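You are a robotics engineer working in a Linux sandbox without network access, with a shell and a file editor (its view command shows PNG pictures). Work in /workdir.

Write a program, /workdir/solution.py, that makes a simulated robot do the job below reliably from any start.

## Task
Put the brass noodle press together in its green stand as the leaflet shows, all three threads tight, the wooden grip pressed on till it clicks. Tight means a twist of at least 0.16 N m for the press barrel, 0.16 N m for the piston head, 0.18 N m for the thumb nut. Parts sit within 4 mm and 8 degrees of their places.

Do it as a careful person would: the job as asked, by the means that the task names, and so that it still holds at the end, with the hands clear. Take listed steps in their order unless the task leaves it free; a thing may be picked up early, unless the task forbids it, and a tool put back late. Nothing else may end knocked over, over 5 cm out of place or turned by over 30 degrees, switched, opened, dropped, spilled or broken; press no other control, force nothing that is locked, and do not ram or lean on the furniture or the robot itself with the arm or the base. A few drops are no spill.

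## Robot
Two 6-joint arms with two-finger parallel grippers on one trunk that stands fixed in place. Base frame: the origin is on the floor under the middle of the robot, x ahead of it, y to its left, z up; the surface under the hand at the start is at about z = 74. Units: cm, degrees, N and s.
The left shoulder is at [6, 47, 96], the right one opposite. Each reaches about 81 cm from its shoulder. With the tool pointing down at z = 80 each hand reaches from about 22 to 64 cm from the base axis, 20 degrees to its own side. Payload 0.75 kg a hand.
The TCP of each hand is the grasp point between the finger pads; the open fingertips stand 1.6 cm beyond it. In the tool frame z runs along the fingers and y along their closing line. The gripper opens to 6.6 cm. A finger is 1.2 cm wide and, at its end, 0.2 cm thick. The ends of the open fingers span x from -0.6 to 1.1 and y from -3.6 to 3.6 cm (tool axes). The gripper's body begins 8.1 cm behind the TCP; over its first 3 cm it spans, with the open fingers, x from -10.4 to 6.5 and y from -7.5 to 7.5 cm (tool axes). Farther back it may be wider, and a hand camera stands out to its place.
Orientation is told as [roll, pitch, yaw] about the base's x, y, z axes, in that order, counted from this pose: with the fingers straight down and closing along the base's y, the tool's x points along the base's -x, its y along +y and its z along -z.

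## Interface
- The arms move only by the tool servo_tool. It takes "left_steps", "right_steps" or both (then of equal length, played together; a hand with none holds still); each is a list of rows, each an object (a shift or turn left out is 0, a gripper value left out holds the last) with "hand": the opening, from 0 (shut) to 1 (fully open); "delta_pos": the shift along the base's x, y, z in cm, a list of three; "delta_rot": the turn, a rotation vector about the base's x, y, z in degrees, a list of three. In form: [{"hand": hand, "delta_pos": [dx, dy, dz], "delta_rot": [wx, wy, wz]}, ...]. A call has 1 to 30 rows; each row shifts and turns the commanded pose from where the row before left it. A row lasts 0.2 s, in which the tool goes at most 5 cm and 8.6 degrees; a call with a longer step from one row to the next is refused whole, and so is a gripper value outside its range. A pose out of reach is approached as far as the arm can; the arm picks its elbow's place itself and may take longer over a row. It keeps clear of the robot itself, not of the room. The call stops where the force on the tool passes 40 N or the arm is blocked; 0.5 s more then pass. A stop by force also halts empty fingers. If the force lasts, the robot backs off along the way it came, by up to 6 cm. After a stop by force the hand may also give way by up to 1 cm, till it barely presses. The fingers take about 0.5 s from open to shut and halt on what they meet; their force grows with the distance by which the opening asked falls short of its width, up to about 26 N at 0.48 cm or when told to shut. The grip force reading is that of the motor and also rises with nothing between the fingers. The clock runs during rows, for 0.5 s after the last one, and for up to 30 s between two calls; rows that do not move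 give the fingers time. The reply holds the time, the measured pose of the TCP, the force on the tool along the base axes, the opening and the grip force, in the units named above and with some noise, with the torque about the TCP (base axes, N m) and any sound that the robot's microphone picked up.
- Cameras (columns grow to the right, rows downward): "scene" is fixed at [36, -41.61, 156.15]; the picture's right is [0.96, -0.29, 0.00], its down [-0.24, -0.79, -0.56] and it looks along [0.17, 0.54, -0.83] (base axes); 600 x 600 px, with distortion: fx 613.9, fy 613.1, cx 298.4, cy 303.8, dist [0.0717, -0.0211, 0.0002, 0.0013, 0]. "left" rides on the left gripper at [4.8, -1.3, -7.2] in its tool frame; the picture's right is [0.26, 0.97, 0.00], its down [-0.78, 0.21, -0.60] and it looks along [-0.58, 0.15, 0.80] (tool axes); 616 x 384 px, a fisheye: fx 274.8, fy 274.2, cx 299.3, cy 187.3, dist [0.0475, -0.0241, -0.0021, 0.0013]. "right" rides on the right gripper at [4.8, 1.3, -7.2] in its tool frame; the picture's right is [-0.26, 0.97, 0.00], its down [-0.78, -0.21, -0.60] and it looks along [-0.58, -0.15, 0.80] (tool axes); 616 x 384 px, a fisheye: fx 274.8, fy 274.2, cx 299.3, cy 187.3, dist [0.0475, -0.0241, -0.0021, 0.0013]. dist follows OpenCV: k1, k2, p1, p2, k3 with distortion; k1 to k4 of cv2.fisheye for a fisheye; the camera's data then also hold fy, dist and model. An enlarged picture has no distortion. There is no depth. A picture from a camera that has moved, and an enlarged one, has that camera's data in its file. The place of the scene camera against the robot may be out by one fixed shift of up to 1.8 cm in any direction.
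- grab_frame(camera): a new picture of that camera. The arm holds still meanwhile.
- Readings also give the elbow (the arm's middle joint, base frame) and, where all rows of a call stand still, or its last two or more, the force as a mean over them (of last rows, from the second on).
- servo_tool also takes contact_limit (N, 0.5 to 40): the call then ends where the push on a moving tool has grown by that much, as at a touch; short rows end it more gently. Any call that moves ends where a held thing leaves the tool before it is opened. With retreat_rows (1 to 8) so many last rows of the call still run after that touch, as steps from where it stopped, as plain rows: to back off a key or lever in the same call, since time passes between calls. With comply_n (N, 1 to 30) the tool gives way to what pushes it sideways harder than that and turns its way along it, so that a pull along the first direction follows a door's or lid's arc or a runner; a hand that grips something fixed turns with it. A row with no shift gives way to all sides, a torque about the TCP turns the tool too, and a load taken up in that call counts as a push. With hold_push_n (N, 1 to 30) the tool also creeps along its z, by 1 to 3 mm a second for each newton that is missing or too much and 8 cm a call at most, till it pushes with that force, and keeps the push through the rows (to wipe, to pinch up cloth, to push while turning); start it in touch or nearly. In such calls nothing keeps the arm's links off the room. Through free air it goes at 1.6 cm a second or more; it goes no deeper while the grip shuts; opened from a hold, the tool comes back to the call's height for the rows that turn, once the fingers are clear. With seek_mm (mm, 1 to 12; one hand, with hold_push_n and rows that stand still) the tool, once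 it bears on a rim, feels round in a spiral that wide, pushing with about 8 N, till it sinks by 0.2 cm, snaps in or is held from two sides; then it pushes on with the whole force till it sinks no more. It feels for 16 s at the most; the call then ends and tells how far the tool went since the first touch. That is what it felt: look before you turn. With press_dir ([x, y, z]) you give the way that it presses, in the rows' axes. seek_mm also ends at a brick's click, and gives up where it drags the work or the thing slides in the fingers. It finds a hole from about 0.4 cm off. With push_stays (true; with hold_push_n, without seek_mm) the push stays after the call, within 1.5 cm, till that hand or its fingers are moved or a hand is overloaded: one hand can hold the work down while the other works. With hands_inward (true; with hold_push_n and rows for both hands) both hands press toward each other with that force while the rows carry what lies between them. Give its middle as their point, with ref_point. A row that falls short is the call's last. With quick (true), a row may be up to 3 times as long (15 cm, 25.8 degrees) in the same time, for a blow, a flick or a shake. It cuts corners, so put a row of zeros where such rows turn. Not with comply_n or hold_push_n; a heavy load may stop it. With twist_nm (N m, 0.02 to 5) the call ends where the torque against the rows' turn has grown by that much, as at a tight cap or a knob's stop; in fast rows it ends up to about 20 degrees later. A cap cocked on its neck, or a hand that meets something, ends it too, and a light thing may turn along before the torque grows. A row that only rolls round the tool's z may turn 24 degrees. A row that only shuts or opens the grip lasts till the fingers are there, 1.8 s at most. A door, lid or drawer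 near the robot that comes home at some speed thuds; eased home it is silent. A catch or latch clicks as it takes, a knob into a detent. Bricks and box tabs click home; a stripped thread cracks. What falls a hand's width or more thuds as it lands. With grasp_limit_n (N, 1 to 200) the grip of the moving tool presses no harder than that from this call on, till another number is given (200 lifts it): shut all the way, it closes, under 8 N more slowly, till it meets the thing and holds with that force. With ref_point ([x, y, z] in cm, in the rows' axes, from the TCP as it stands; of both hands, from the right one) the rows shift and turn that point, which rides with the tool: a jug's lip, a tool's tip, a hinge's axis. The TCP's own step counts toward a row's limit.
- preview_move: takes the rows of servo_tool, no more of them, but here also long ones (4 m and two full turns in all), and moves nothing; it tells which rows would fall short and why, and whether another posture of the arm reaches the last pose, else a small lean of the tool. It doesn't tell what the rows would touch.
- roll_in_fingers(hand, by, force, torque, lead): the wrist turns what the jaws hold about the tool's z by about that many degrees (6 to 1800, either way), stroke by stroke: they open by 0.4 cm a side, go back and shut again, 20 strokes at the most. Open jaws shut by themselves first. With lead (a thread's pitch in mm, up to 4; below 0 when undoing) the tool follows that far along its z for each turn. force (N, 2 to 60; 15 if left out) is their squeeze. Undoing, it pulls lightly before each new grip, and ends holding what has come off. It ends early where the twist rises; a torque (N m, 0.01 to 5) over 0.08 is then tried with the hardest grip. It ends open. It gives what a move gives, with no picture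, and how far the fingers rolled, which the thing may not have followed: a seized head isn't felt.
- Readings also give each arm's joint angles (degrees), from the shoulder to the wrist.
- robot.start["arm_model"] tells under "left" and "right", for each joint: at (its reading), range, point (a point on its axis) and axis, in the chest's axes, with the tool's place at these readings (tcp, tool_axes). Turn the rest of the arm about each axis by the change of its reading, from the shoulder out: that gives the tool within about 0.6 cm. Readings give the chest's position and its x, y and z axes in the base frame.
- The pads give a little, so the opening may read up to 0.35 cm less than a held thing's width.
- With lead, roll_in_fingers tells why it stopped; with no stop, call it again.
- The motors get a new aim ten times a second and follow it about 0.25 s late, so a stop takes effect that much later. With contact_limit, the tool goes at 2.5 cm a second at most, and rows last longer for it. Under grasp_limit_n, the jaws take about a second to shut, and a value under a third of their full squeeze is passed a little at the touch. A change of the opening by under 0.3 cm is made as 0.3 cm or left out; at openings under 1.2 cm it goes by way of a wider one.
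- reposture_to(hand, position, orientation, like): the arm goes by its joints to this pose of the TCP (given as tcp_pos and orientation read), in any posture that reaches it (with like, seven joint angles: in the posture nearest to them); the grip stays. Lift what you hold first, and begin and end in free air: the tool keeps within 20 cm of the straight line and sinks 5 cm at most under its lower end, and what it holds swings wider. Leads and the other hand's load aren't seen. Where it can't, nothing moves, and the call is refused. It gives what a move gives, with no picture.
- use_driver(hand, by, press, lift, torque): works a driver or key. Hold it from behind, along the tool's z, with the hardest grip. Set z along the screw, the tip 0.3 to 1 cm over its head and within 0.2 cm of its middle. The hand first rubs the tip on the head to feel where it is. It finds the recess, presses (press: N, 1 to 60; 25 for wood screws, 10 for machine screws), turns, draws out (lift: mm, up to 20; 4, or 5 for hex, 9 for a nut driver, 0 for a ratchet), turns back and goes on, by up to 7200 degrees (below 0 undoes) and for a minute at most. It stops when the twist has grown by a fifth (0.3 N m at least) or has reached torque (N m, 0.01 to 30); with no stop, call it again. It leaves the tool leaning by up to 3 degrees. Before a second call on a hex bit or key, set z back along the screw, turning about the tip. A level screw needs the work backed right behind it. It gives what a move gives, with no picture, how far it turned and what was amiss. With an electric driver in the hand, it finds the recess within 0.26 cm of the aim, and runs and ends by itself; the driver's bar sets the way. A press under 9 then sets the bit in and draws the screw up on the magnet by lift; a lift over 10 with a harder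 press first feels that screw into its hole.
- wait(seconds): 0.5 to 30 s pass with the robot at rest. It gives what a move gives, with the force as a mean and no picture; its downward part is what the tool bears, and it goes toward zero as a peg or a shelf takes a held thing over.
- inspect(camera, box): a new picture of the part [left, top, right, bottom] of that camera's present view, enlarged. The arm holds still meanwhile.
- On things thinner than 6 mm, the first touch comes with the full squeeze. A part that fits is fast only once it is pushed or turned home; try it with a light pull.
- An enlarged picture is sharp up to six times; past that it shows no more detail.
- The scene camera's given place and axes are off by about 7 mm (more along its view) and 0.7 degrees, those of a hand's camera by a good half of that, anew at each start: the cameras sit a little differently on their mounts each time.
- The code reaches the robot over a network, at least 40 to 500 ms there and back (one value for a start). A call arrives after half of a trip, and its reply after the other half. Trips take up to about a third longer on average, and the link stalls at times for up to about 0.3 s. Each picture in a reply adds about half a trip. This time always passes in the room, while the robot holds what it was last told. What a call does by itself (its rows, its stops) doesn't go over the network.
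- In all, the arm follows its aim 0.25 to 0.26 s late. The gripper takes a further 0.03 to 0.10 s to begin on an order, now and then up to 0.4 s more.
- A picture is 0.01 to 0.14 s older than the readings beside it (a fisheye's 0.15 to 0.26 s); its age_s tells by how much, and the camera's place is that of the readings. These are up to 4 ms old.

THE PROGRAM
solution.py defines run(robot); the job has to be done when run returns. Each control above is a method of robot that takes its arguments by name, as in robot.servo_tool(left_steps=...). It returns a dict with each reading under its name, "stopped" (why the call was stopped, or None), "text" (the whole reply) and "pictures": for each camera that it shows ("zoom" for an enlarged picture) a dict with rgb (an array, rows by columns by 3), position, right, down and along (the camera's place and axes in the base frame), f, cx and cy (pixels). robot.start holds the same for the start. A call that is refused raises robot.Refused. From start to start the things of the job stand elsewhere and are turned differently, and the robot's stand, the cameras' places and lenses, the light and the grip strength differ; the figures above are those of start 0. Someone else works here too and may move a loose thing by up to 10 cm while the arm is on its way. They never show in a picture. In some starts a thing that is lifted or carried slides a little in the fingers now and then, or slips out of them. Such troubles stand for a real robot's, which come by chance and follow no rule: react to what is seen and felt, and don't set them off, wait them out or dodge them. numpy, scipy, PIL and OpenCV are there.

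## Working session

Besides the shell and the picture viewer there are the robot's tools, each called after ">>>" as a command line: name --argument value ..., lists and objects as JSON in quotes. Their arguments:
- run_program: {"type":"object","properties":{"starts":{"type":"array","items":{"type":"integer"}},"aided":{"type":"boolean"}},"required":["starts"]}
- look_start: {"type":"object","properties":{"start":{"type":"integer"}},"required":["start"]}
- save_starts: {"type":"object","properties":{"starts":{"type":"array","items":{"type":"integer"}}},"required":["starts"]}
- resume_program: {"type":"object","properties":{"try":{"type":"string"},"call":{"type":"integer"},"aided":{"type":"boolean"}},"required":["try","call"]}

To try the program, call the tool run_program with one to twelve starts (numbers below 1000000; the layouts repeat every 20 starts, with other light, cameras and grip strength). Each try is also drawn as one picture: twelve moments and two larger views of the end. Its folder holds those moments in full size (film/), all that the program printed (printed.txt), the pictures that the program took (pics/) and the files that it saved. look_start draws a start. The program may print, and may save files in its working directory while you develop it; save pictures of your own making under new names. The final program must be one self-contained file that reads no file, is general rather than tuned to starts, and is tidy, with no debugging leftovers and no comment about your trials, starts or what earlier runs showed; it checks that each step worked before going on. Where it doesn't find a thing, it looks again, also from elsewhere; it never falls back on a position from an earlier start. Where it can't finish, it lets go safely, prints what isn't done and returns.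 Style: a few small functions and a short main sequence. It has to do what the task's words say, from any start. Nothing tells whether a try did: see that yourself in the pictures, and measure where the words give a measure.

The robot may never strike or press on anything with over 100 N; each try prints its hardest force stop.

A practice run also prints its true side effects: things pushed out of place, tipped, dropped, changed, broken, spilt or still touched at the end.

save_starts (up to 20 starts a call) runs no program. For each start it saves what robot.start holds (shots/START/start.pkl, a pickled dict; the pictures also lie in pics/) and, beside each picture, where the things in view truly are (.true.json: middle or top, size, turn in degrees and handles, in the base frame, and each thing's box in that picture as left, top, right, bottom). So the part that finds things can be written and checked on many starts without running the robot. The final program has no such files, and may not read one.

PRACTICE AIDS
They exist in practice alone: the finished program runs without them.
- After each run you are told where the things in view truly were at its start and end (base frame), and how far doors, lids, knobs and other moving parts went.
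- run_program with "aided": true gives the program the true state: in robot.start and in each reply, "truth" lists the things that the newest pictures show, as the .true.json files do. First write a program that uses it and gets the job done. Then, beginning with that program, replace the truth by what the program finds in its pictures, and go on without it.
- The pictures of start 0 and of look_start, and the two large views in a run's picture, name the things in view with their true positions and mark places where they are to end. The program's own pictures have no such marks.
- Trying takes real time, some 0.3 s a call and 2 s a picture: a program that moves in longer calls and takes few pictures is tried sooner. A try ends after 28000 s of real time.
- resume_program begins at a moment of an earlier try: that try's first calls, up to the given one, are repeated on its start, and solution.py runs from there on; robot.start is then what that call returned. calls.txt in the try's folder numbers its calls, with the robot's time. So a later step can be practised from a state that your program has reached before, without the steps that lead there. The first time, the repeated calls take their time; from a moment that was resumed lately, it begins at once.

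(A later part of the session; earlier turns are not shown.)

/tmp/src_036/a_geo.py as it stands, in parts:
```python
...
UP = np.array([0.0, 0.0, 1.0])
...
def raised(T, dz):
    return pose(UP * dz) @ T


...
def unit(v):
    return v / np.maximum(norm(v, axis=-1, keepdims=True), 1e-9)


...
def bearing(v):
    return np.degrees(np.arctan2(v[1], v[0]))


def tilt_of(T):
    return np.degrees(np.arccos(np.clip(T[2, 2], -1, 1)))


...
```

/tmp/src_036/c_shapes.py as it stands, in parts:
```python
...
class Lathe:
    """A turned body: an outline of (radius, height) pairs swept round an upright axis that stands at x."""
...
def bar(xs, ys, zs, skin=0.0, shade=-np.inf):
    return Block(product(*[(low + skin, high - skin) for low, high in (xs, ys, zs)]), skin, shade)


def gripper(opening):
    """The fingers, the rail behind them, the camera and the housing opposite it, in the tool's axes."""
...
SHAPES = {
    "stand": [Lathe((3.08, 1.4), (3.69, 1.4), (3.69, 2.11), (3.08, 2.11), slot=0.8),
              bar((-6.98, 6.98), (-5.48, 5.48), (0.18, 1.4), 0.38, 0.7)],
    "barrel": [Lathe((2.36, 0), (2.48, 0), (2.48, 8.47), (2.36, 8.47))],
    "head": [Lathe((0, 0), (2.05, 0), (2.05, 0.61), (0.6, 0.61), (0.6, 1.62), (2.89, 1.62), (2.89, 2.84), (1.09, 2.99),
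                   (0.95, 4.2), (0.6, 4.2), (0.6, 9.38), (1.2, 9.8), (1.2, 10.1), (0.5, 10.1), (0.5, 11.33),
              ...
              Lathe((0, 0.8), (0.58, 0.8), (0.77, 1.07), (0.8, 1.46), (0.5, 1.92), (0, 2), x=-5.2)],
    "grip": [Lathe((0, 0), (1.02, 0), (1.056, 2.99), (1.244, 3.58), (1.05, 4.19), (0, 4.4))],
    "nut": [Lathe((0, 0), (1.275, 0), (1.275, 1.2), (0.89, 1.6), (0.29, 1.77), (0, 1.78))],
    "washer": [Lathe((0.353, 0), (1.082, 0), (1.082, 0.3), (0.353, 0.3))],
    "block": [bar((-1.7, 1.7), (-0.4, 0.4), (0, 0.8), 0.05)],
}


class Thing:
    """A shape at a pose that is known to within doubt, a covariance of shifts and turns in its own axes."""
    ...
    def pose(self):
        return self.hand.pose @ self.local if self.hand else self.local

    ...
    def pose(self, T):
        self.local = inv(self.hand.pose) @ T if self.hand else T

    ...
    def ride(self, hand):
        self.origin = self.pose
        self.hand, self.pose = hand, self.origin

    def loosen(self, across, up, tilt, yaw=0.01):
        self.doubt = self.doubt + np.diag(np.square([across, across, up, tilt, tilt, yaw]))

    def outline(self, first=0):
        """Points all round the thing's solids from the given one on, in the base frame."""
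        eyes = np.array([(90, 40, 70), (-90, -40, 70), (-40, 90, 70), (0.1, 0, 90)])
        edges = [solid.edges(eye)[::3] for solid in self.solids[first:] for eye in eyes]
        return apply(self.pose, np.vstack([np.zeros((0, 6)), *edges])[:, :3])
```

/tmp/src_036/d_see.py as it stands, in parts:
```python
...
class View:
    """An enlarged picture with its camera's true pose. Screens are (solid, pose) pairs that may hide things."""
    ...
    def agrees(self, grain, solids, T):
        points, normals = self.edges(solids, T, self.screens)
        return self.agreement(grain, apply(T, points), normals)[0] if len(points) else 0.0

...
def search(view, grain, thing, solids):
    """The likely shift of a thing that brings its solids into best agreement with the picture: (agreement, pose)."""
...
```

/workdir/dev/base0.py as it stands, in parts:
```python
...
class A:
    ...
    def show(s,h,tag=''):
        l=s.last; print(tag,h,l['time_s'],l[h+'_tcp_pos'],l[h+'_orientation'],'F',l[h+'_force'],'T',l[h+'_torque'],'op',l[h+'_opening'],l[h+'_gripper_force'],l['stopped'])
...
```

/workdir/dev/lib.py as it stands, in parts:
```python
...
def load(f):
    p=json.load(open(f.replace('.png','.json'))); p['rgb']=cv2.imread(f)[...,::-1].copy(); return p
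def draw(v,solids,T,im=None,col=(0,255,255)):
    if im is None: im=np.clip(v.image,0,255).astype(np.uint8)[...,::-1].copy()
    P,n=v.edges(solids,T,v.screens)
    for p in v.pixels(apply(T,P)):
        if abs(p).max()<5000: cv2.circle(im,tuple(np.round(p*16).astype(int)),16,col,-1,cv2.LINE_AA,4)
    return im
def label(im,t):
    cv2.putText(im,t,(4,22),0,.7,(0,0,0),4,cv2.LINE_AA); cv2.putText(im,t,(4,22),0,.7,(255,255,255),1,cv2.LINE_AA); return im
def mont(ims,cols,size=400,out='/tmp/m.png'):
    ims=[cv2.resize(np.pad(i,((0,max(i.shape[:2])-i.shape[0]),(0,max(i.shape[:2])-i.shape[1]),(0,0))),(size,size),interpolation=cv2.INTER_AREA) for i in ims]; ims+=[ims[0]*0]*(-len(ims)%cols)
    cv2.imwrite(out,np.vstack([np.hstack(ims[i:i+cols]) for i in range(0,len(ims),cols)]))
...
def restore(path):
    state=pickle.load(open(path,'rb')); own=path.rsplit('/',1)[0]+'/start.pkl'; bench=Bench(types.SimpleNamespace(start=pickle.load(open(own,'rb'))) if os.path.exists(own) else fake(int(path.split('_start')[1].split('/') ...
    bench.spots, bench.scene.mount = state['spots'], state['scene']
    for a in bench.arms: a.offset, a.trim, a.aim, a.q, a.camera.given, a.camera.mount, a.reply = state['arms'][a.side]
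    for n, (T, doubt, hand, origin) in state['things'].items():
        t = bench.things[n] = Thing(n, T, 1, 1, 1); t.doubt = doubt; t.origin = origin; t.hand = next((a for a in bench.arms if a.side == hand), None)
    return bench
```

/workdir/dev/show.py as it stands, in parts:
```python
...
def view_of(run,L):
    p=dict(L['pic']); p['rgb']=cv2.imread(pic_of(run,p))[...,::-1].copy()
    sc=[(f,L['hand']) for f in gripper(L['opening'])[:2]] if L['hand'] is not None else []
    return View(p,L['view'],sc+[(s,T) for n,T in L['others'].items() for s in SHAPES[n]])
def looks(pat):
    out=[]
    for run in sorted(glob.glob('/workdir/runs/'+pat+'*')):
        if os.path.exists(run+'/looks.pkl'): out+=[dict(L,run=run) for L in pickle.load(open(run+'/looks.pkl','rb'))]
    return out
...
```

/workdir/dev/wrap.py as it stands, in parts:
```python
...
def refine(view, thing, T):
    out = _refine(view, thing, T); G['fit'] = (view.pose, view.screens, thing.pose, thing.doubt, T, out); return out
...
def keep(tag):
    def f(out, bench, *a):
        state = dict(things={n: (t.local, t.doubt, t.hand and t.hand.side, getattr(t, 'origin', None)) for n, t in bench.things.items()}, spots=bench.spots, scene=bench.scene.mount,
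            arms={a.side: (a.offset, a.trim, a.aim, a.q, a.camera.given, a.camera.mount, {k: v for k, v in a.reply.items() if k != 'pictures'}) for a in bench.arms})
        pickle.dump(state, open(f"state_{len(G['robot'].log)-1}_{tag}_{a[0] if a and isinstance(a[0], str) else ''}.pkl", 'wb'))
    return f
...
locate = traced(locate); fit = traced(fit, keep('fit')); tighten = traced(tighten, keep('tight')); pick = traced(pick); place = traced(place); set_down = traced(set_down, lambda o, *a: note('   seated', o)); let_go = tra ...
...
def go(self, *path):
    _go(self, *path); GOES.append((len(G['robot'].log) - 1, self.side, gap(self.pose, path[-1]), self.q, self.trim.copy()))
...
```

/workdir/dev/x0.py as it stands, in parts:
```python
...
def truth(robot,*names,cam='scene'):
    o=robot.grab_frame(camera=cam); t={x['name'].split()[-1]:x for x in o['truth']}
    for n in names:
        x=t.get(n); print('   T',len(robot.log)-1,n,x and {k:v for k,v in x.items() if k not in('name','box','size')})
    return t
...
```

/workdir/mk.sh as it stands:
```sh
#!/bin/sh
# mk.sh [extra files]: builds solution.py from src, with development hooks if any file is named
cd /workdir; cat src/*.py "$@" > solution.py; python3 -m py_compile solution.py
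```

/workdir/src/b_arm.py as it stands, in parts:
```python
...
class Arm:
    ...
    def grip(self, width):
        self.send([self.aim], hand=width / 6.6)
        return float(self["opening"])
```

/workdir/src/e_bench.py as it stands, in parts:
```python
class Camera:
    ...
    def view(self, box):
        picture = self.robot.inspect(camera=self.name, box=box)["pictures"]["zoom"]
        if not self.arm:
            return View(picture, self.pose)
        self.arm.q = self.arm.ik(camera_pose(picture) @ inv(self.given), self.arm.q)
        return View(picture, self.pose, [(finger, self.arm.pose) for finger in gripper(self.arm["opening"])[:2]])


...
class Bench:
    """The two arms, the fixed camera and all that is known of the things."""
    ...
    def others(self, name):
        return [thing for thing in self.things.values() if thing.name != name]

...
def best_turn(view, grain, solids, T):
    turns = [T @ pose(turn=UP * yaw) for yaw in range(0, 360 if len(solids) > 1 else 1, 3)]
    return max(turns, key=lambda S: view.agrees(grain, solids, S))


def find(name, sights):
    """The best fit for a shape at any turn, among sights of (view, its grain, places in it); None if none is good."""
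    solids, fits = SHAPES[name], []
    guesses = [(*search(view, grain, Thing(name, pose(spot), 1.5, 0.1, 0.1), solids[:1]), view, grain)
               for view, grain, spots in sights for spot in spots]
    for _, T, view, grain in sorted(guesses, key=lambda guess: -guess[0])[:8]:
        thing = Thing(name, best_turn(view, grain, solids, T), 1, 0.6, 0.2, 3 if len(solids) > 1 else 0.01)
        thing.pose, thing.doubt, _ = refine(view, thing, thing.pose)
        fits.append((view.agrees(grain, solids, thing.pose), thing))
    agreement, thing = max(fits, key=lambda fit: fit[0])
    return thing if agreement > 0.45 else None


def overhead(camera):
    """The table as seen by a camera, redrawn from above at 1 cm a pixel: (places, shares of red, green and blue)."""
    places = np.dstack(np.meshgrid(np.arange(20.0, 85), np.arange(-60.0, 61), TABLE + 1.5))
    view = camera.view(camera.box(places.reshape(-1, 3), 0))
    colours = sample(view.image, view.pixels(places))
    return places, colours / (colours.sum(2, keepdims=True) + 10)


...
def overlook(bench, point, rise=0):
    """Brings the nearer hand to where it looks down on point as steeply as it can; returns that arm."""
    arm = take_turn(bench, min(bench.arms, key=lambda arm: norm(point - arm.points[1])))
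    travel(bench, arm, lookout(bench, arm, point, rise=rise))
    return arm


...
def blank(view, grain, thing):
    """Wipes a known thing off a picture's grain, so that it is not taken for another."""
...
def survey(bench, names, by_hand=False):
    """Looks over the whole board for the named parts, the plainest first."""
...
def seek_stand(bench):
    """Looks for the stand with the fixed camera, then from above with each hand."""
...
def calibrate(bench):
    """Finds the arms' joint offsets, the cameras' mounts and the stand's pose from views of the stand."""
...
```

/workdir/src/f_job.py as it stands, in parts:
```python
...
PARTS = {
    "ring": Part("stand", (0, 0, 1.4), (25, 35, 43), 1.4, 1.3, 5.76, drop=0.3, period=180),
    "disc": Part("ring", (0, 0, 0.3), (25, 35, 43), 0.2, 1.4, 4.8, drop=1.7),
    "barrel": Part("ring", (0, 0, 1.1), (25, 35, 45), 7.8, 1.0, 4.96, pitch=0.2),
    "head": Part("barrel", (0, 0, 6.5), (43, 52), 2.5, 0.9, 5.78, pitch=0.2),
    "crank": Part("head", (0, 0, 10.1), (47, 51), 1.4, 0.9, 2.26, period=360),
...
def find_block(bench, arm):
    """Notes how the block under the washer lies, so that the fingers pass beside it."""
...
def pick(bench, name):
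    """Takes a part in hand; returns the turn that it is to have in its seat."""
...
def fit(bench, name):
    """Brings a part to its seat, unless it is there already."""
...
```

View /tmp/m.png

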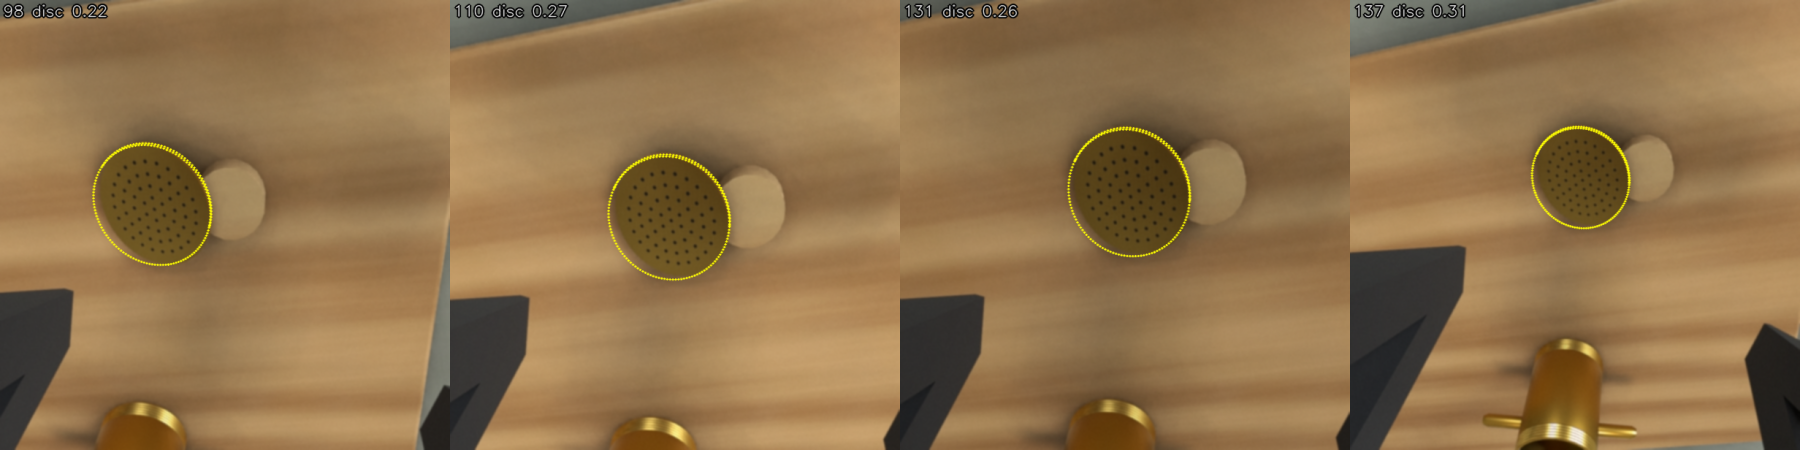

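```bash
cd /workdir; rm -rf /tmp/src_037; cp -r src /tmp/src_037; python3 - <<'E'
import re
def sub(f,a,b,n=1):
    s=open(f).read(); assert s.count(a)>=1,(f,a); open(f,'w').write(s.replace(a,b) if n==0 else s.replace(a,b,n))
sub('src/c_shapes.py','''    "block": [bar((-1.7, 1.7), (-0.4, 0.4), (0, 0.8), 0.05)],
''','''    "block": [bar((-1.7, 1.7), (-0.4, 0.4), (0, 0.8), 0.05)],
    "pedestal": [Lathe((0, 0), (1.35, 0), (1.35, 1), (0, 1))],
''')
sub('src/c_shapes.py','''    def loosen(self, across, up, tilt, yaw=0.01):
        self.doubt = self.doubt + np.diag(np.square([across, across, up, tilt, tilt, yaw]))
''','''    def loosen(self, across=0.0, up=0.0, tilt=0.0, yaw=0.01):
        axes = np.kron(np.eye(2), self.pose[:3, :3])
        self.doubt = self.doubt + axes.T * np.square([across, across, up, tilt, tilt, yaw]) @ axes
''')
E
cat > dev/z2.py <<'E'

def experiment(robot):
    bench = Bench(robot); seek_stand(bench); calibrate(bench); survey(bench, PARTS)
    B = robot.start['left_tcp_pos'][0] != 37.59 and int(robot.start['left_tcp_pos'][0] * 100) % 2
    print('variant', B); shots = []
    # name: (pitch, roll, yaw, shift, height)
    plans = dict(disc=(0, 0, 0, (0, 3.2, 0), 1.2), barrel=(-42, 0, 50, (0, 0, 0), 1), head=(-42, 0, -40, (-1, 0, 0), 1), crank=(0, 70, -20, (0, 0, 0), 4),
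                 washer=(0, 0, 0, (0, -1.0, 0), 1.2), nut=(-80, 0, 0, (0, -4, 0), 2), grip=(-42, 0, -40, (0, -2, 0), 1))
    if B: plans = dict(disc=(0, 0, 0, (5, 0, 0), 1.2), barrel=(35, 0, 0, (2, 0, 0), 3), head=(32, 0, 0, (3, 0, 0), 4), crank=(0, -70, -40, (0, 0, 0), 4),
                 washer=(0, 0, 0, (0, -3.5, 0), 1.2), nut=(-80, 0, -60, (0, -4, 0), 2), grip=(35, 0, -30, (0, -3, 0), 4))
    homes = {}
    for name, (pitch, roll, yaw, shift, height) in plans.items():
        try:
            arm = locate(bench, name); homes[name] = bench[name].pose
            if name == 'washer': find_block(bench, arm)
            if name == 'disc': bench.things['pedestal'] = Thing('pedestal', raised(bench[name].pose, -1), 1, 1, 1)
            pick(bench, name); thing = bench[name]; arm = thing.hand; P = thing.pose; H = arm.pose
            ahead = unit(H[:3, 2] * (1, 1, 0)); side = np.cross(UP, ahead)
            R = pose(turn=UP * yaw) @ pose(turn=ahead * roll) @ pose(turn=-side * pitch)
            S = pose(P[:3, 3] + shift) @ R @ pose(-P[:3, 3]) @ P
            S = raised(S, bench['stand'].pose[2, 3] + height - Thing(name, S, 1, 1, 1).outline()[:, 2].min())
            T = S @ inv(thing.local)
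            arm.go(raised(H, 8), raised(T, 8), T); thing.ride(None); arm.grip(6.6); arm.go(raised(arm.pose, 5))
        except Trouble as e:
            print(name, e); bench[name].ride(None); arm.grip(6.6)
        print(name, robot.truth.get(name)); thing.pose = homes[name]
    for name in plans:
        for rise in (6, 0):
            arm = overlook(bench, homes[name][:3, 3], rise); c = arm.camera
            box = c.box(homes[name][:3, 3] + np.array([(12, 0, 0), (-12, 0, 0), (0, 12, 0), (0, -12, 0)]), 3)
            v = c.view(box); shots.append(dict(name=name, rise=rise, pic=robot.last['pictures']['zoom'], pose=v.pose, hand=arm.pose, truth=robot.truth))
    pickle.dump((shots, homes), open('shots.pkl', 'wb')); keep('fallen')(None, bench)
E
./mk.sh dev/wrap.py dev/z2.py; python3 -c "
import pickle
for n in range(20):
    x=pickle.load(open(f'/workdir/shots/{n}/start.pkl','rb'))['left_tcp_pos'][0]; print(n,x,int(x*100)%2,end='; ')"
```

```text
0 37.59 1; 1 26.32 0; 2 27.22 0; 3 27.04 0; 4 32.94 0; 5 40.11 1; 6 30.94 0; 7 32.92 0; 8 27.15 1; 9 30.41 1; 10 32.93 1; 11 31.04 0; 12 26.39 1; 13 30.62 0; 14 26.75 1; 15 27.24 0; 16 37.27 1; 17 26.66 0; 18 37.28 0; 19 27.01 1; 
```

>>> run_program --starts '[1,9]' --aided true

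```text
start 1: the program ran to its end; ended at 362 s after 184 calls; force stops 0; side effects: none; picture: runs/039_start1/film.png
truly, at the start (base frame, cm): lugged ring middle [48.1, 20.0, 75.6], turned -80.0 degrees; noodle disc middle [48.1, 31.0, 76.0], turned -90.0 degrees; press crank middle [47.1, -13.2, 76.7], turned -78.0 degrees; steel washer middle [47.1, -24.0, 75.8], turned -90.0 degrees; press barrel middle [61.1, 24.0, 79.1], turned -105.0 degrees; piston head middle [62.1, -13.0, 81.3], turned -90.0 degrees; thumb nut middle [55.1, -24.0, 75.8], turned -90.0 degrees; crank grip middle [63.1, -24.0, 77.1], turned -90.0 degrees; press stand middle [51.1, 4.0, 75.9], turned -90.0 degrees; press board middle [57.1, 4.0, 74.9], turned -90.0 degrees
truly, at the end (base frame, cm): lugged ring middle [48.1, 20.0, 75.6], turned -80.0 degrees; noodle disc middle [47.8, 34.8, 75.0], turned -90.0 degrees; press crank middle [47.5, -12.9, 76.7], turned -97.0 degrees; steel washer middle [47.5, -24.8, 75.7], turned -89.0 degrees; press barrel middle [58.4, 29.0, 77.4], turned -67.0 degrees; piston head middle [62.1, -13.0, 81.3], turned -90.0 degrees; thumb nut middle [53.0, -27.3, 75.8], turned 53.0 degrees; crank grip middle [64.3, -26.4, 76.0], turned -82.0 degrees; press board middle [57.1, 4.0, 74.9], turned -90.0 degrees; press stand middle [51.1, 4.0, 75.9], turned -90.0 degrees; noodle press leaflet middle [84.3, 3.5, 87.3], turned -91.0 degrees; yellow napkin middle [52.6, 56.5, 75.6], its own corners [[56.7, 60.0, 74.1], [61.0, 49.7, 75.0], [53.3, 43.6, 74.1], [39.4, 67.2, 74.1]], 34% lying open
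variant 0
disc {'name': 'noodle disc', 'centre': [47.8, 34.8, 75.0], 'size': [4.8, 4.8, 0.2], 'yaw': -90.0, 'tilt': 0, 'foot_top_z': [74.9, 75.1]}
barrel {'name': 'press barrel', 'centre': [58.4, 29.0, 77.4], 'size': [9.8, 5.0, 8.5], 'yaw': -67.0, 'tilt': 90, 'foot_top_z': [73.1, 81.7]}
head no hand can bring the head to its place
head {'name': 'piston head', 'centre': [62.1, -13.0, 81.3], 'size': [5.8, 5.8, 12.9], 'yaw': -90.0, 'tilt': 0, 'foot_top_z': [74.9, 87.8]}
crank {'name': 'press crank', 'centre': [47.5, -12.9, 76.7], 'size': [12.0, 2.3, 3.7], 'yaw': -97.0, 'tilt': 0, 'foot_top_z': [74.9, 78.6]}
washer {'name': 'steel washer', 'centre': [47.5, -24.8, 75.7], 'size': [2.2, 2.2, 0.3], 'yaw': -89.0, 'tilt': 40, 'foot_top_z': [74.9, 76.5]}
nut {'name': 'thumb nut', 'centre': [53.0, -27.3, 75.8], 'size': [2.6, 2.5, 1.8], 'yaw': 53.0, 'tilt': 161, 'foot_top_z': [74.5, 77.2]}
grip {'name': 'crank grip', 'centre': [64.3, -26.4, 76.0], 'size': [2.5, 2.4, 4.5], 'yaw': -82.0, 'tilt': 87, 'foot_top_z': [74.2, 77.8]}
calls 185 real 425

start 9: the program crashed; ended at 190 s after 82 calls; force stops 0; side effects: none; picture: runs/039_start9/film.png
truly, at the start (base frame, cm): lugged ring middle [48.1, 20.0, 75.6], turned -80.0 degrees; noodle disc middle [48.1, 31.0, 76.0], turned -90.0 degrees; press crank middle [47.1, -13.2, 76.7], turned -78.0 degrees; steel washer middle [47.1, -24.0, 75.8], turned -90.0 degrees; press barrel middle [61.1, 24.0, 79.1], turned -105.0 degrees; piston head middle [62.1, -13.0, 81.3], turned -90.0 degrees; thumb nut middle [55.1, -24.0, 75.8], turned -90.0 degrees; crank grip middle [63.1, -24.0, 77.1], turned -90.0 degrees; press stand middle [51.1, 4.0, 75.9], turned -90.0 degrees; press board middle [57.1, 4.0, 74.9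], turned -90.0 degrees
truly, at the end (base frame, cm): lugged ring middle [48.1, 20.0, 75.6], turned -80.0 degrees; noodle disc middle [52.8, 30.9, 75.0], turned -90.0 degrees; press crank middle [47.1, -13.2, 76.7], turned -78.0 degrees; steel washer middle [47.1, -24.0, 75.8], turned -90.0 degrees; press barrel middle [56.1, 27.7, 77.5], turned -116.0 degrees; piston head middle [62.1, -13.0, 81.3], turned -90.0 degrees; thumb nut middle [55.1, -24.0, 75.8], turned -90.0 degrees; crank grip middle [63.1, -24.0, 77.1], turned -90.0 degrees; press stand middle [51.1, 4.0, 75.9], turned -90.0 degrees
variant 1
disc {'name': 'noodle disc', 'centre': [52.8, 30.9, 75.0], 'size': [4.8, 4.8, 0.2], 'yaw': -90.0, 'tilt': 0, 'foot_top_z': [74.9, 75.1]}
barrel {'name': 'press barrel', 'centre': [56.1, 27.7, 77.5], 'size': [9.8, 5.0, 8.5], 'yaw': -116.0, 'tilt': 89, 'foot_top_z': [74.2, 80.8]}
head the left arm was stopped: out of reach
head {'name': 'piston head', 'centre': [62.1, -13.0, 81.3], 'size': [5.8, 5.8, 12.9], 'yaw': -90.0, 'tilt': 0, 'foot_top_z': [74.9, 87.8]}
calls 83 real 205
Traceback (most recent call last):
  File "solution.py", line 1169, in run
    try: (globals().get('experiment') or _run)(robot)
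         ~~~~~~~~~~~~~~~~~~~~~~~~~~~~~~~~~~~~~^^^^^^^
  File "solution.py", line 1206, in experiment
    print(name, robot.truth.get(name)); thing.pose = homes[name]
                                                     ~~~~~^^^^^^
KeyError: 'head'
```

```bash
cd /workdir; cat > dev/f1.py <<'E'
exec(open('/workdir/dev/lib.py').read())
shots,homes=pickle.load(open('runs/039_start1/shots.pkl','rb'))
ims=[label(s['pic']['rgb'][...,::-1].copy(),f"{s['name']} {s['rise']} {s['pic']['rgb'].shape}") for s in shots if s['rise']==6]
mont(ims,4,480)
E
python3 dev/f1.py
```

```text
(no output)
```

View /tmp/m.png

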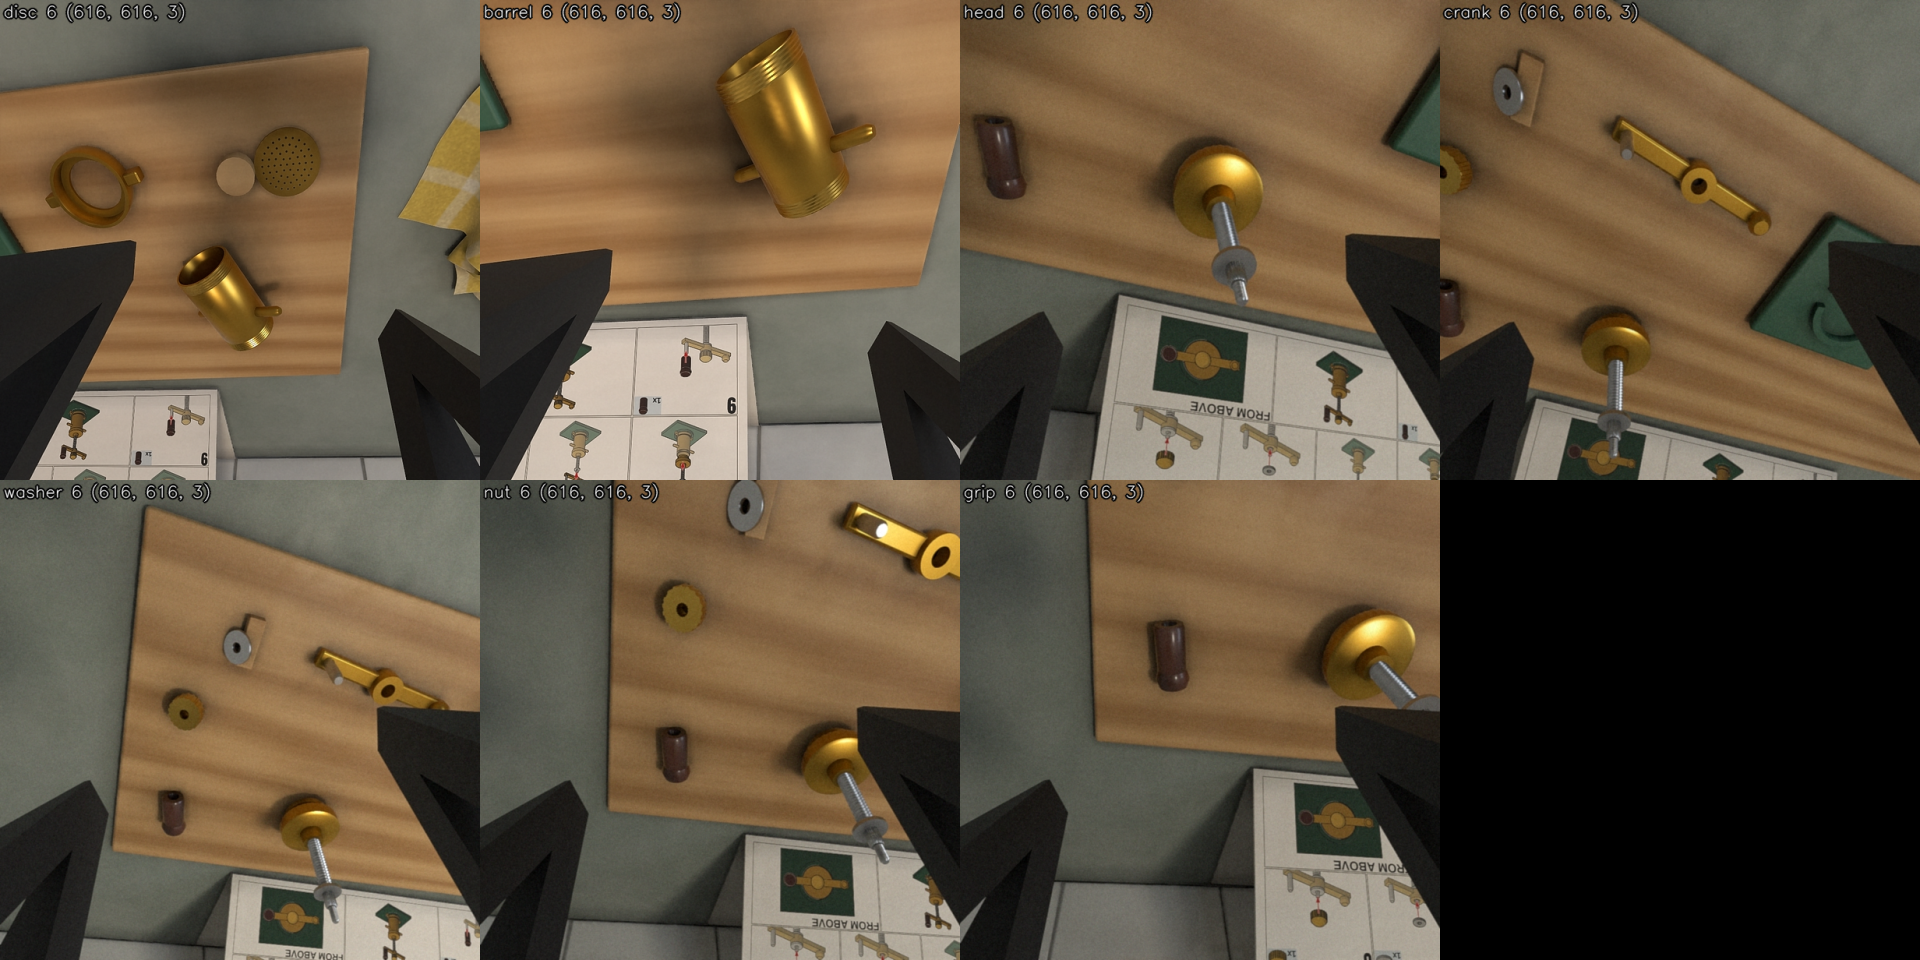

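```bash
cd /workdir; cat > dev/sub.py <<'E'
def sub(f,a,b):
    f='/workdir/src/'+f; s=open(f).read(); assert s.count(a)==1,(f,s.count(a),a); open(f,'w').write(s.replace(a,b))
def between(f,a,b,new):
    f='/workdir/src/'+f; s=open(f).read(); i=s.index(a); j=s.index(b,i) if b else len(s); open(f,'w').write(s[:i]+new+s[j:])
E
python3 - <<'E'
exec(open('/workdir/dev/sub.py').read())
sub('c_shapes.py','''    "grip": [Lathe((0, 0), (1.02, 0), (1.056, 2.99), (1.244, 3.58), (1.05, 4.19), (0, 4.4))],
    "nut": [Lathe((0, 0), (1.275, 0), (1.275, 1.2), (0.89, 1.6), (0.29, 1.77), (0, 1.78))],
''','''    "grip": [Lathe((0.45, 0), (1.02, 0), (1.056, 2.99), (1.244, 3.58), (1.05, 4.19), (0, 4.4), (0, 3), (0.45, 3))],
    "nut": [Lathe((0.35, 0), (1.275, 0), (1.275, 1.2), (0.89, 1.6), (0.29, 1.77), (0, 1.78), (0, 1.3), (0.35, 1.3))],
''')
sub('c_shapes.py','''    "pedestal": [Lathe((0, 0), (1.35, 0), (1.35, 1), (0, 1))],
}
''','''    "pedestal": [Lathe((0, 0), (1.35, 0), (1.35, 1), (0, 1))],
}
TILTS = {"ring": (15,), "disc": (14,), "barrel": (90,), "head": (103,), "crank": (90, -90), "washer": (35,),
         "nut": (90, 162), "grip": (87,)}  # how a part may lie after a fall
''')
between('e_bench.py','def find(name, sights):','def overhead','''def stances(name, tilt):
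    """The poses, at all turns, of a shape that rests on the origin at a tilt."""
    T = pose(turn=(tilt, 0, 0))
    points = Thing(name, T).outline()
    T = pose(-np.r_[points.mean(0)[:2], points[:, 2].min()]) @ T
    return [pose(turn=UP * yaw) @ T for yaw in np.arange(0, 360, 60 / np.ptp(points, axis=0).max())]


def fits(name, sights, tilt):
    """The best fits for a shape at a tilt, among sights of (view, its grain, places in it): (agreement, thing)."""
    solids, poses = (SHAPES[name], stances(name, tilt)) if tilt else (SHAPES[name][:1], [np.eye(4)])
    guesses = [(*search(view, grain, Thing(name, pose(spot) @ T, 1.5, 0.1, 0.1), solids), view, grain)
               for view, grain, spots in sights for spot, T in product(spots, poses)]
    for _, T, view, grain in sorted(guesses, key=lambda guess: -guess[0])[:8]:
        if tilt:
            thing = Thing(name, T, 0.5, 0.3, 4, 5)
        else:
            thing = Thing(name, best_turn(view, grain, SHAPES[name], T), 1, 0.6, 0.2, 3)
        thing.pose, thing.doubt, _ = refine(view, thing, thing.pose)
        yield view.agrees(grain, thing.solids, thing.pose), thing


def find(name, sights, tilts=()):
    """The best fit for a shape, upright or at one of the tilts; None if none is good."""
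    agreement, thing = max((fit for tilt in (0, *tilts) for fit in fits(name, sights, tilt)), key=lambda fit: fit[0])
    return thing if agreement > 0.45 else None


''')
E
cat > dev/f2.py <<'E'
exec(open('/workdir/dev/lib.py').read())
run=sys.argv[1]; size=float(sys.argv[2]); names=sys.argv[3:]
shots,homes=pickle.load(open(run+'/shots.pkl','rb')); bench=restore(glob.glob(run+'/state*fallen*')[0]); ims=[]
for s in shots:
    n=s['name']
    if s['rise']!=6 or (names and n not in names): continue
    t0=time.time(); v=View(s['pic'],s['pose'],[(f,s['hand']) for f in gripper(6.6)[:2]])
    spots=bench.spots[norm(bench.spots[:,:2]-homes[n][:2,3],axis=1)<12].copy(); spots[:,2]=bench['stand'].pose[2,3]
    g=v.grain(homes[n],size)
    for o in bench.others(n):
        if o.name in ('stand','ring','block','pedestal','head'): blank(v,g,o)
    print(n,len(spots),s['truth'][n]['centre'],s['truth'][n]['tilt']); im=None; best=[]
    for tilt in (0,*TILTS[n]):
        F=sorted(fits(n,[(v,g,spots)],tilt),key=lambda f:-f[0]); best.append(F[0])
        print('   ',tilt,[(round(float(a),2),t.outline().mean(0).round(1).tolist(),round(tilt_of(t.pose)),round(bearing(t.pose[:,2]))) for a,t in F[:3]],round(time.time()-t0))
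    a,t=max(best,key=lambda f:f[0]); ims.append(label(draw(v,t.solids,t.pose),f'{n} {a:.2f} {tilt_of(t.pose):.0f}'))
mont(ims,4,480)
E
python3 dev/f2.py runs/039_start1 0.1
```

```text
disc 13 [47.8, 34.8, 75.0] 0
    0 [(0.85, [47.9, 34.7, 75.2], 0, 154), (0.85, [47.9, 34.7, 75.2], 0, 155), (0.85, [47.9, 34.7, 75.2], 0, 155)] 1
    14 [(0.85, [48.0, 34.7, 75.2], 2, -123), (0.85, [48.0, 34.7, 75.2], 2, -123), (0.85, [48.1, 34.7, 75.1], 2, -148)] 11
barrel 11 [58.4, 29.0, 77.4] 90
    0 [(0.25, [56.8, 28.1, 79.9], 1, 114), (0.25, [56.8, 28.0, 79.9], 1, 112), (0.13, [58.2, 28.6, 80.7], 0, 138)] 1
    90 [(0.73, [57.5, 28.3, 77.3], 90, -158), (0.73, [57.5, 28.3, 77.3], 90, -158), (0.73, [57.5, 28.3, 77.3], 90, -158)] 14
head 11 [62.1, -13.0, 81.3] 0
    0 [(0.77, [61.9, -13.3, 79.3], 0, -166), (0.77, [61.9, -13.3, 79.3], 0, -166), (0.15, [72.8, -18.9, 79.2], 0, 89)] 1
    103 [(0.35, [63.7, -12.3, 77.1], 101, 31), (0.35, [63.7, -12.3, 77.1], 101, 31), (0.35, [63.7, -12.3, 77.1], 101, 31)] 35
crank 14 [47.5, -12.9, 76.7] 0
    0 [(0.72, [47.2, -13.3, 76.0], 0, -88), (0.72, [47.2, -13.3, 76.0], 0, -86), (0.24, [48.4, -7.5, 75.3], 0, -173)] 7
    90 [(0.51, [50.8, -2.6, 75.9], 75, 92), (0.48, [50.5, -2.8, 76.2], 74, 91), (0.47, [50.5, -2.8, 76.2], 74, 91)] 39
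    -90 [(0.43, [51.8, -2.8, 76.1], 75, 89), (0.43, [51.8, -2.8, 76.1], 75, 89), (0.43, [51.8, -2.8, 76.1], 75, 89)] 68
washer 12 [47.5, -24.8, 75.7] 40
    0 [(0.43, [47.5, -24.9, 75.1], 0, -152), (0.43, [47.4, -24.9, 75.1], 0, -152), (0.42, [52.6, -27.4, 75.4], 0, -173)] 0
    35 [(0.7, [53.2, -27.6, 75.9], 35, -173), (0.7, [53.2, -27.6, 75.9], 35, -173), (0.7, [53.2, -27.6, 75.9], 35, -173)] 3
nut 10 [53.0, -27.3, 75.8] 161
    0 [(0.71, [53.2, -27.7, 75.0], 0, 134), (0.71, [53.2, -27.7, 75.0], 0, 135), (0.71, [53.2, -27.7, 75.0], 0, 134)] 0
    90 [(0.7, [52.5, -27.7, 76.5], 80, -145), (0.63, [52.5, -27.7, 76.2], 87, -164), (0.63, [52.5, -27.7, 76.2], 87, -164)] 4
    162 [(0.78, [52.9, -27.7, 75.6], 164, 12), (0.78, [52.9, -27.7, 75.6], 164, 8), (0.78, [52.9, -27.7, 75.6], 164, 12)] 8
grip 10 [64.3, -26.4, 76.0] 87
    0 [(0.46, [63.8, -26.8, 77.6], 0, -67), (0.46, [63.8, -26.8, 77.6], 0, -72), (0.46, [64.0, -26.8, 77.4], 0, -91)] 1
    87 [(0.64, [64.3, -26.8, 76.1], 87, 9), (0.64, [64.3, -26.8, 76.1], 87, 9), (0.64, [64.3, -26.8, 76.1], 87, 9)] 6
```

View /tmp/m.png

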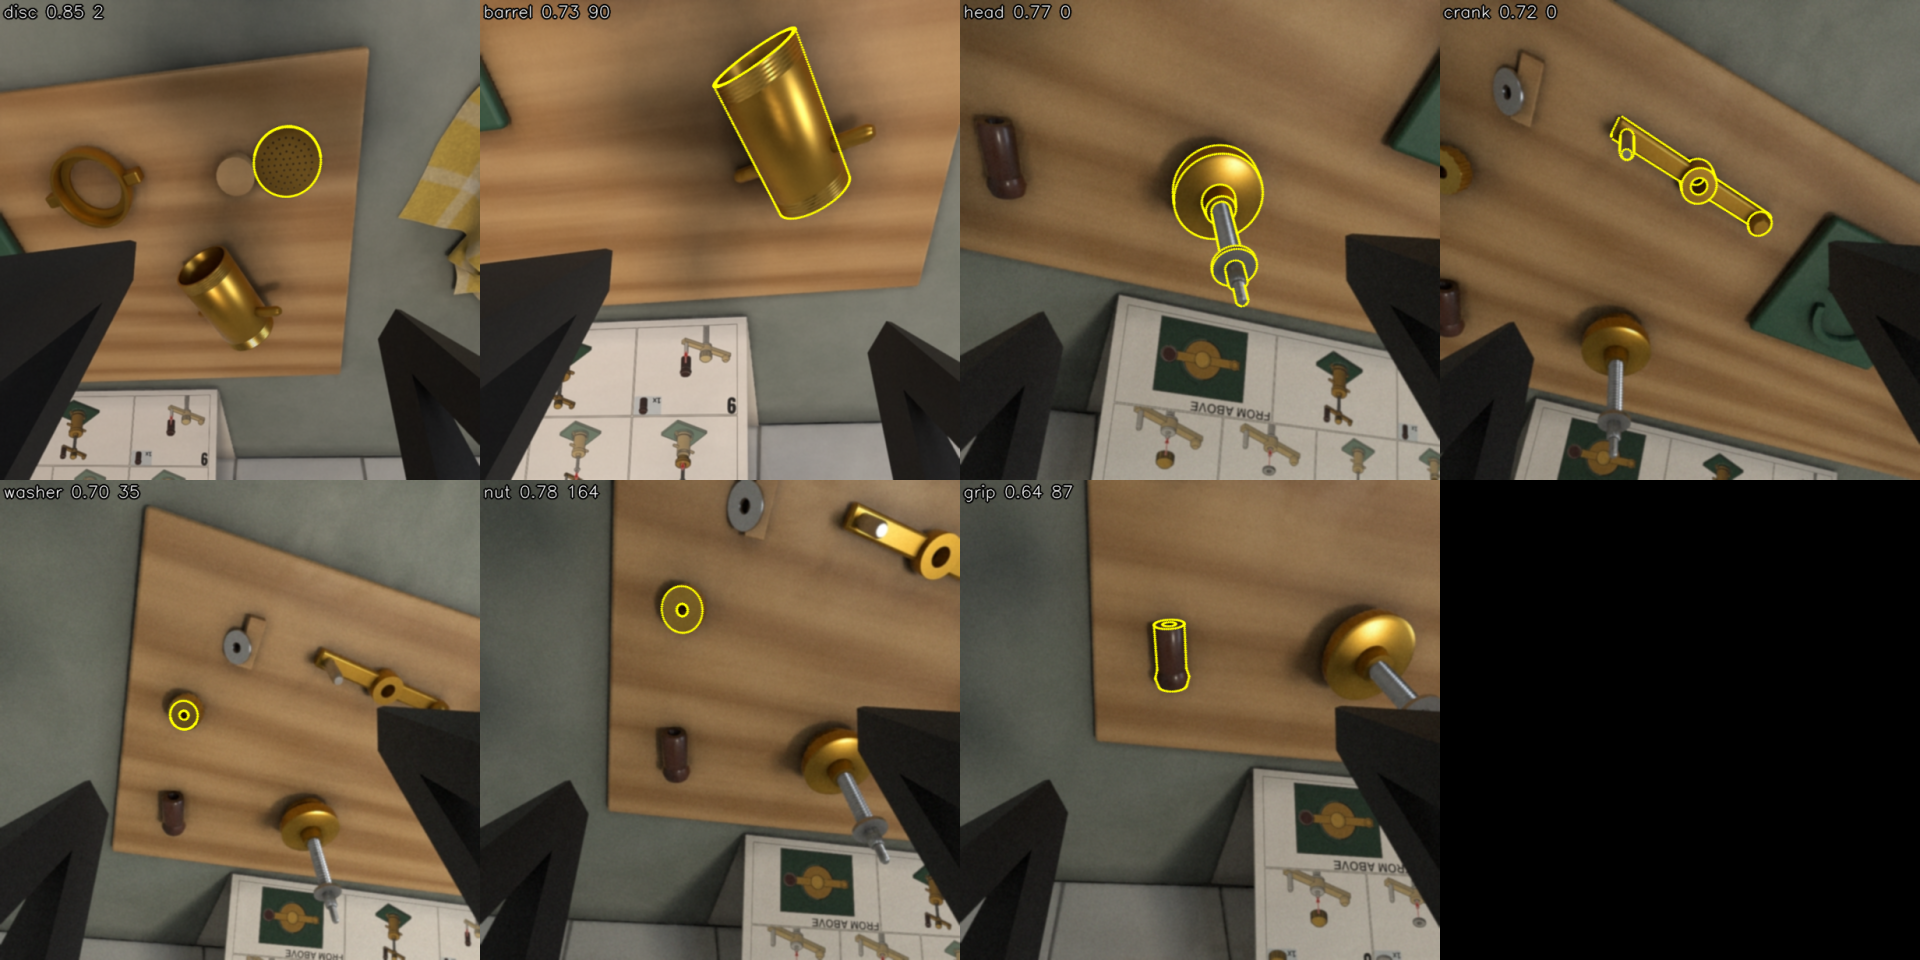

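```bash
cd /workdir; cat > dev/f3.py <<'E'
exec(open('/workdir/dev/show.py').read().split("if __name__")[0])
size=float(sys.argv[1]); names=sys.argv[2:]
Ls=looks('037')
for n in names:
    seen=set()
    for L in Ls:
        if L['name']!=n or L['held'] or norm(L['view'][:3,3]-L['T'][:3,3])<15 or L['err'] is None: continue
        key=L['run'],L['err'][5]>5
        if key in seen or (len(seen)>=(5 if n not in('nut',) else 12) and not key[1]) or (L['T'][2,3]>76.5 and not key[1]): continue
        seen.add(key); v=view_of(L['run'],L); v.screens=v.screens[:2]; g=v.grain(L['T'],size); spot=np.r_[L['T'][:2,3],L['stand'][2,3]]
        out=[max(fits(n,[(v,g,[spot])],t),key=lambda f:f[0]) for t in (0,*TILTS[n])]
        print(n,L['run'][-7:],L['call'],'true tilt',L['err'][5],[(round(float(a),2),round(tilt_of(t.pose)),round(t.outline()[:,2].min()-spot[2],1)) for a,t in out],flush=True)
E
(python3 dev/f3.py 0.06 nut washer disc grip > /tmp/a.txt &  python3 dev/f3.py 0.06 crank ring barrel head > /tmp/b.txt; wait); cat /tmp/a.txt /tmp/b.txt | sed 's/np.float64//g'
```

```text
nut _start0 574 true tilt 0.0 [(0.82, 0, (0.2)), (0.6, 86, (0.1)), (0.67, 174, (0.0))]
nut _start1 439 true tilt 0.0 [(0.79, 0, (0.4)), (0.61, 84, (0.2)), (0.64, 176, (0.2))]
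nut start16 557 true tilt 0.0 [(0.79, 0, (-0.5)), (0.6, 85, (0.0)), (0.73, 177, (-0.3))]
nut start17 477 true tilt 0.0 [(0.82, 0, (0.3)), (0.62, 84, (0.1)), (0.66, 177, (0.1))]
nut start19 539 true tilt 0.0 [(0.81, 0, (-0.0)), (0.62, 84, (-0.1)), (0.68, 174, (-0.1))]
nut _start3 437 true tilt 0.0 [(0.82, 0, (0.2)), (0.64, 85, (-0.0)), (0.65, 176, (-0.1))]
nut _start5 545 true tilt 0.0 [(0.12, 0, (0.1)), (0.16, 89, (-0.0)), (0.16, 158, (-0.0))]
nut _start7 488 true tilt 0.0 [(0.78, 0, (-0.4)), (0.59, 85, (-0.0)), (0.67, 175, (-0.3))]
nut _start9 572 true tilt 0.0 [(0.81, 0, (-0.0)), (0.62, 87, (-0.3)), (0.72, 178, (-0.4))]
washer _start0 514 true tilt 0.0 [(0.84, 0, (0.9)), (0.85, 33, (0.0))]
washer _start1 403 true tilt 0.0 [(0.83, 0, (1.1)), (0.83, 32, (0.1))]
washer start16 520 true tilt 0.0 [(0.82, 0, (0.8)), (0.82, 33, (-0.0))]
washer start17 438 true tilt 0.0 [(0.84, 0, (0.9)), (0.86, 32, (-0.1))]
washer start19 502 true tilt 0.0 [(0.83, 0, (0.8)), (0.83, 30, (-0.0))]
disc _start0 75 true tilt 0.0 [(0.89, 0, (1.1)), (0.9, 2, (0.9))]
disc _start1 77 true tilt 0.0 [(0.93, 0, (1.0)), (0.93, 0, (1.0))]
disc start16 85 true tilt 0.0 [(0.95, 0, (1.1)), (0.95, 1, (1.0))]
disc start17 74 true tilt 0.0 [(0.89, 0, (1.0)), (0.89, 1, (0.9))]
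disc start18 76 true tilt 0.0 [(0.94, 0, (1.0)), (0.94, 1, (0.9))]
disc start18 98 true tilt 14.0 [(0.68, 0, (-0.2)), (0.85, 14, (-0.0))]
disc _start4 113 true tilt 17.0 [(0.66, 0, (-0.4)), (0.91, 17, (1.5))]
grip _start0 1001 true tilt 0.0 [(0.77, 0, (0.1)), (0.41, 96, (-0.8))]
grip _start1 611 true tilt 0.0 [(0.76, 0, (0.3)), (0.41, 96, (-0.7))]
grip start16 876 true tilt 0.0 [(0.77, 0, (-0.0)), (0.39, 97, (-0.8))]
grip start17 777 true tilt 0.0 [(0.79, 0, (0.3)), (0.39, 93, (-0.4))]
grip start19 730 true tilt 0.0 [(0.8, 0, (-0.1)), (0.4, 97, (-1.0))]
crank _start0 475 true tilt 0.0 [(0.75, 0, (0.1)), (0.35, 94, (-0.1)), (0.37, 89, (-0.4))]
crank _start1 363 true tilt 0.0 [(0.74, 0, (0.2)), (0.36, 95, (-0.2)), (0.38, 93, (-0.1))]
crank start16 483 true tilt 0.0 [(0.75, 0, (0.0)), (0.33, 93, (-0.4)), (0.34, 84, (-0.2))]
crank start17 366 true tilt 0.0 [(0.76, 0, (0.1)), (0.36, 93, (-0.3)), (0.37, 83, (-0.3))]
crank start19 464 true tilt 0.0 [(0.75, 0, (-0.0)), (0.34, 95, (-0.4)), (0.35, 92, (-0.2))]
crank _start8 540 true tilt 90.0 [(0.42, 0, (-0.4)), (0.58, 91, (-0.2)), (0.74, 90, (-0.1))]
ring _start0 44 true tilt 0.0 [(0.77, 0, (0.0)), (0.77, 0, (0.0))]
ring _start1 44 true tilt 0.0 [(0.77, 0, (-0.1)), (0.77, 0, (-0.1))]
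ring start16 44 true tilt 0.0 [(0.74, 0, (-0.0)), (0.7, 7, (-0.3))]
ring start17 44 true tilt 0.0 [(0.76, 0, (-0.0)), (0.77, 0, (-0.0))]
ring start18 45 true tilt 0.0 [(0.73, 0, (-0.0)), (0.72, 0, (-0.1))]
barrel _start0 113 true tilt 0.0 [(0.83, 0, (-0.1)), (0.39, 90, (0.4))]
barrel _start1 108 true tilt 0.0 [(0.82, 0, (-0.1)), (0.42, 86, (-0.1))]
barrel start16 114 true tilt 0.0 [(0.82, 0, (-0.1)), (0.43, 87, (0.2))]
barrel start17 116 true tilt 0.0 [(0.83, 0, (-0.1)), (0.39, 88, (0.1))]
barrel start19 120 true tilt 0.0 [(0.82, 0, (-0.2)), (0.39, 87, (0.1))]
head _start0 291 true tilt 0.0 [(0.79, 0, (0.1)), (0.33, 102, (-1.1))]
head _start1 242 true tilt 0.0 [(0.8, 0, (0.2)), (0.34, 100, (-0.8))]
head start16 298 true tilt 0.0 [(0.82, 0, (0.0)), (0.28, 106, (-1.2))]
head start17 241 true tilt 0.0 [(0.81, 0, (0.3)), (0.32, 111, (-0.9))]
head start19 283 true tilt 0.0 [(0.8, 0, (-0.0)), (0.29, 108, (-1.5))]
```

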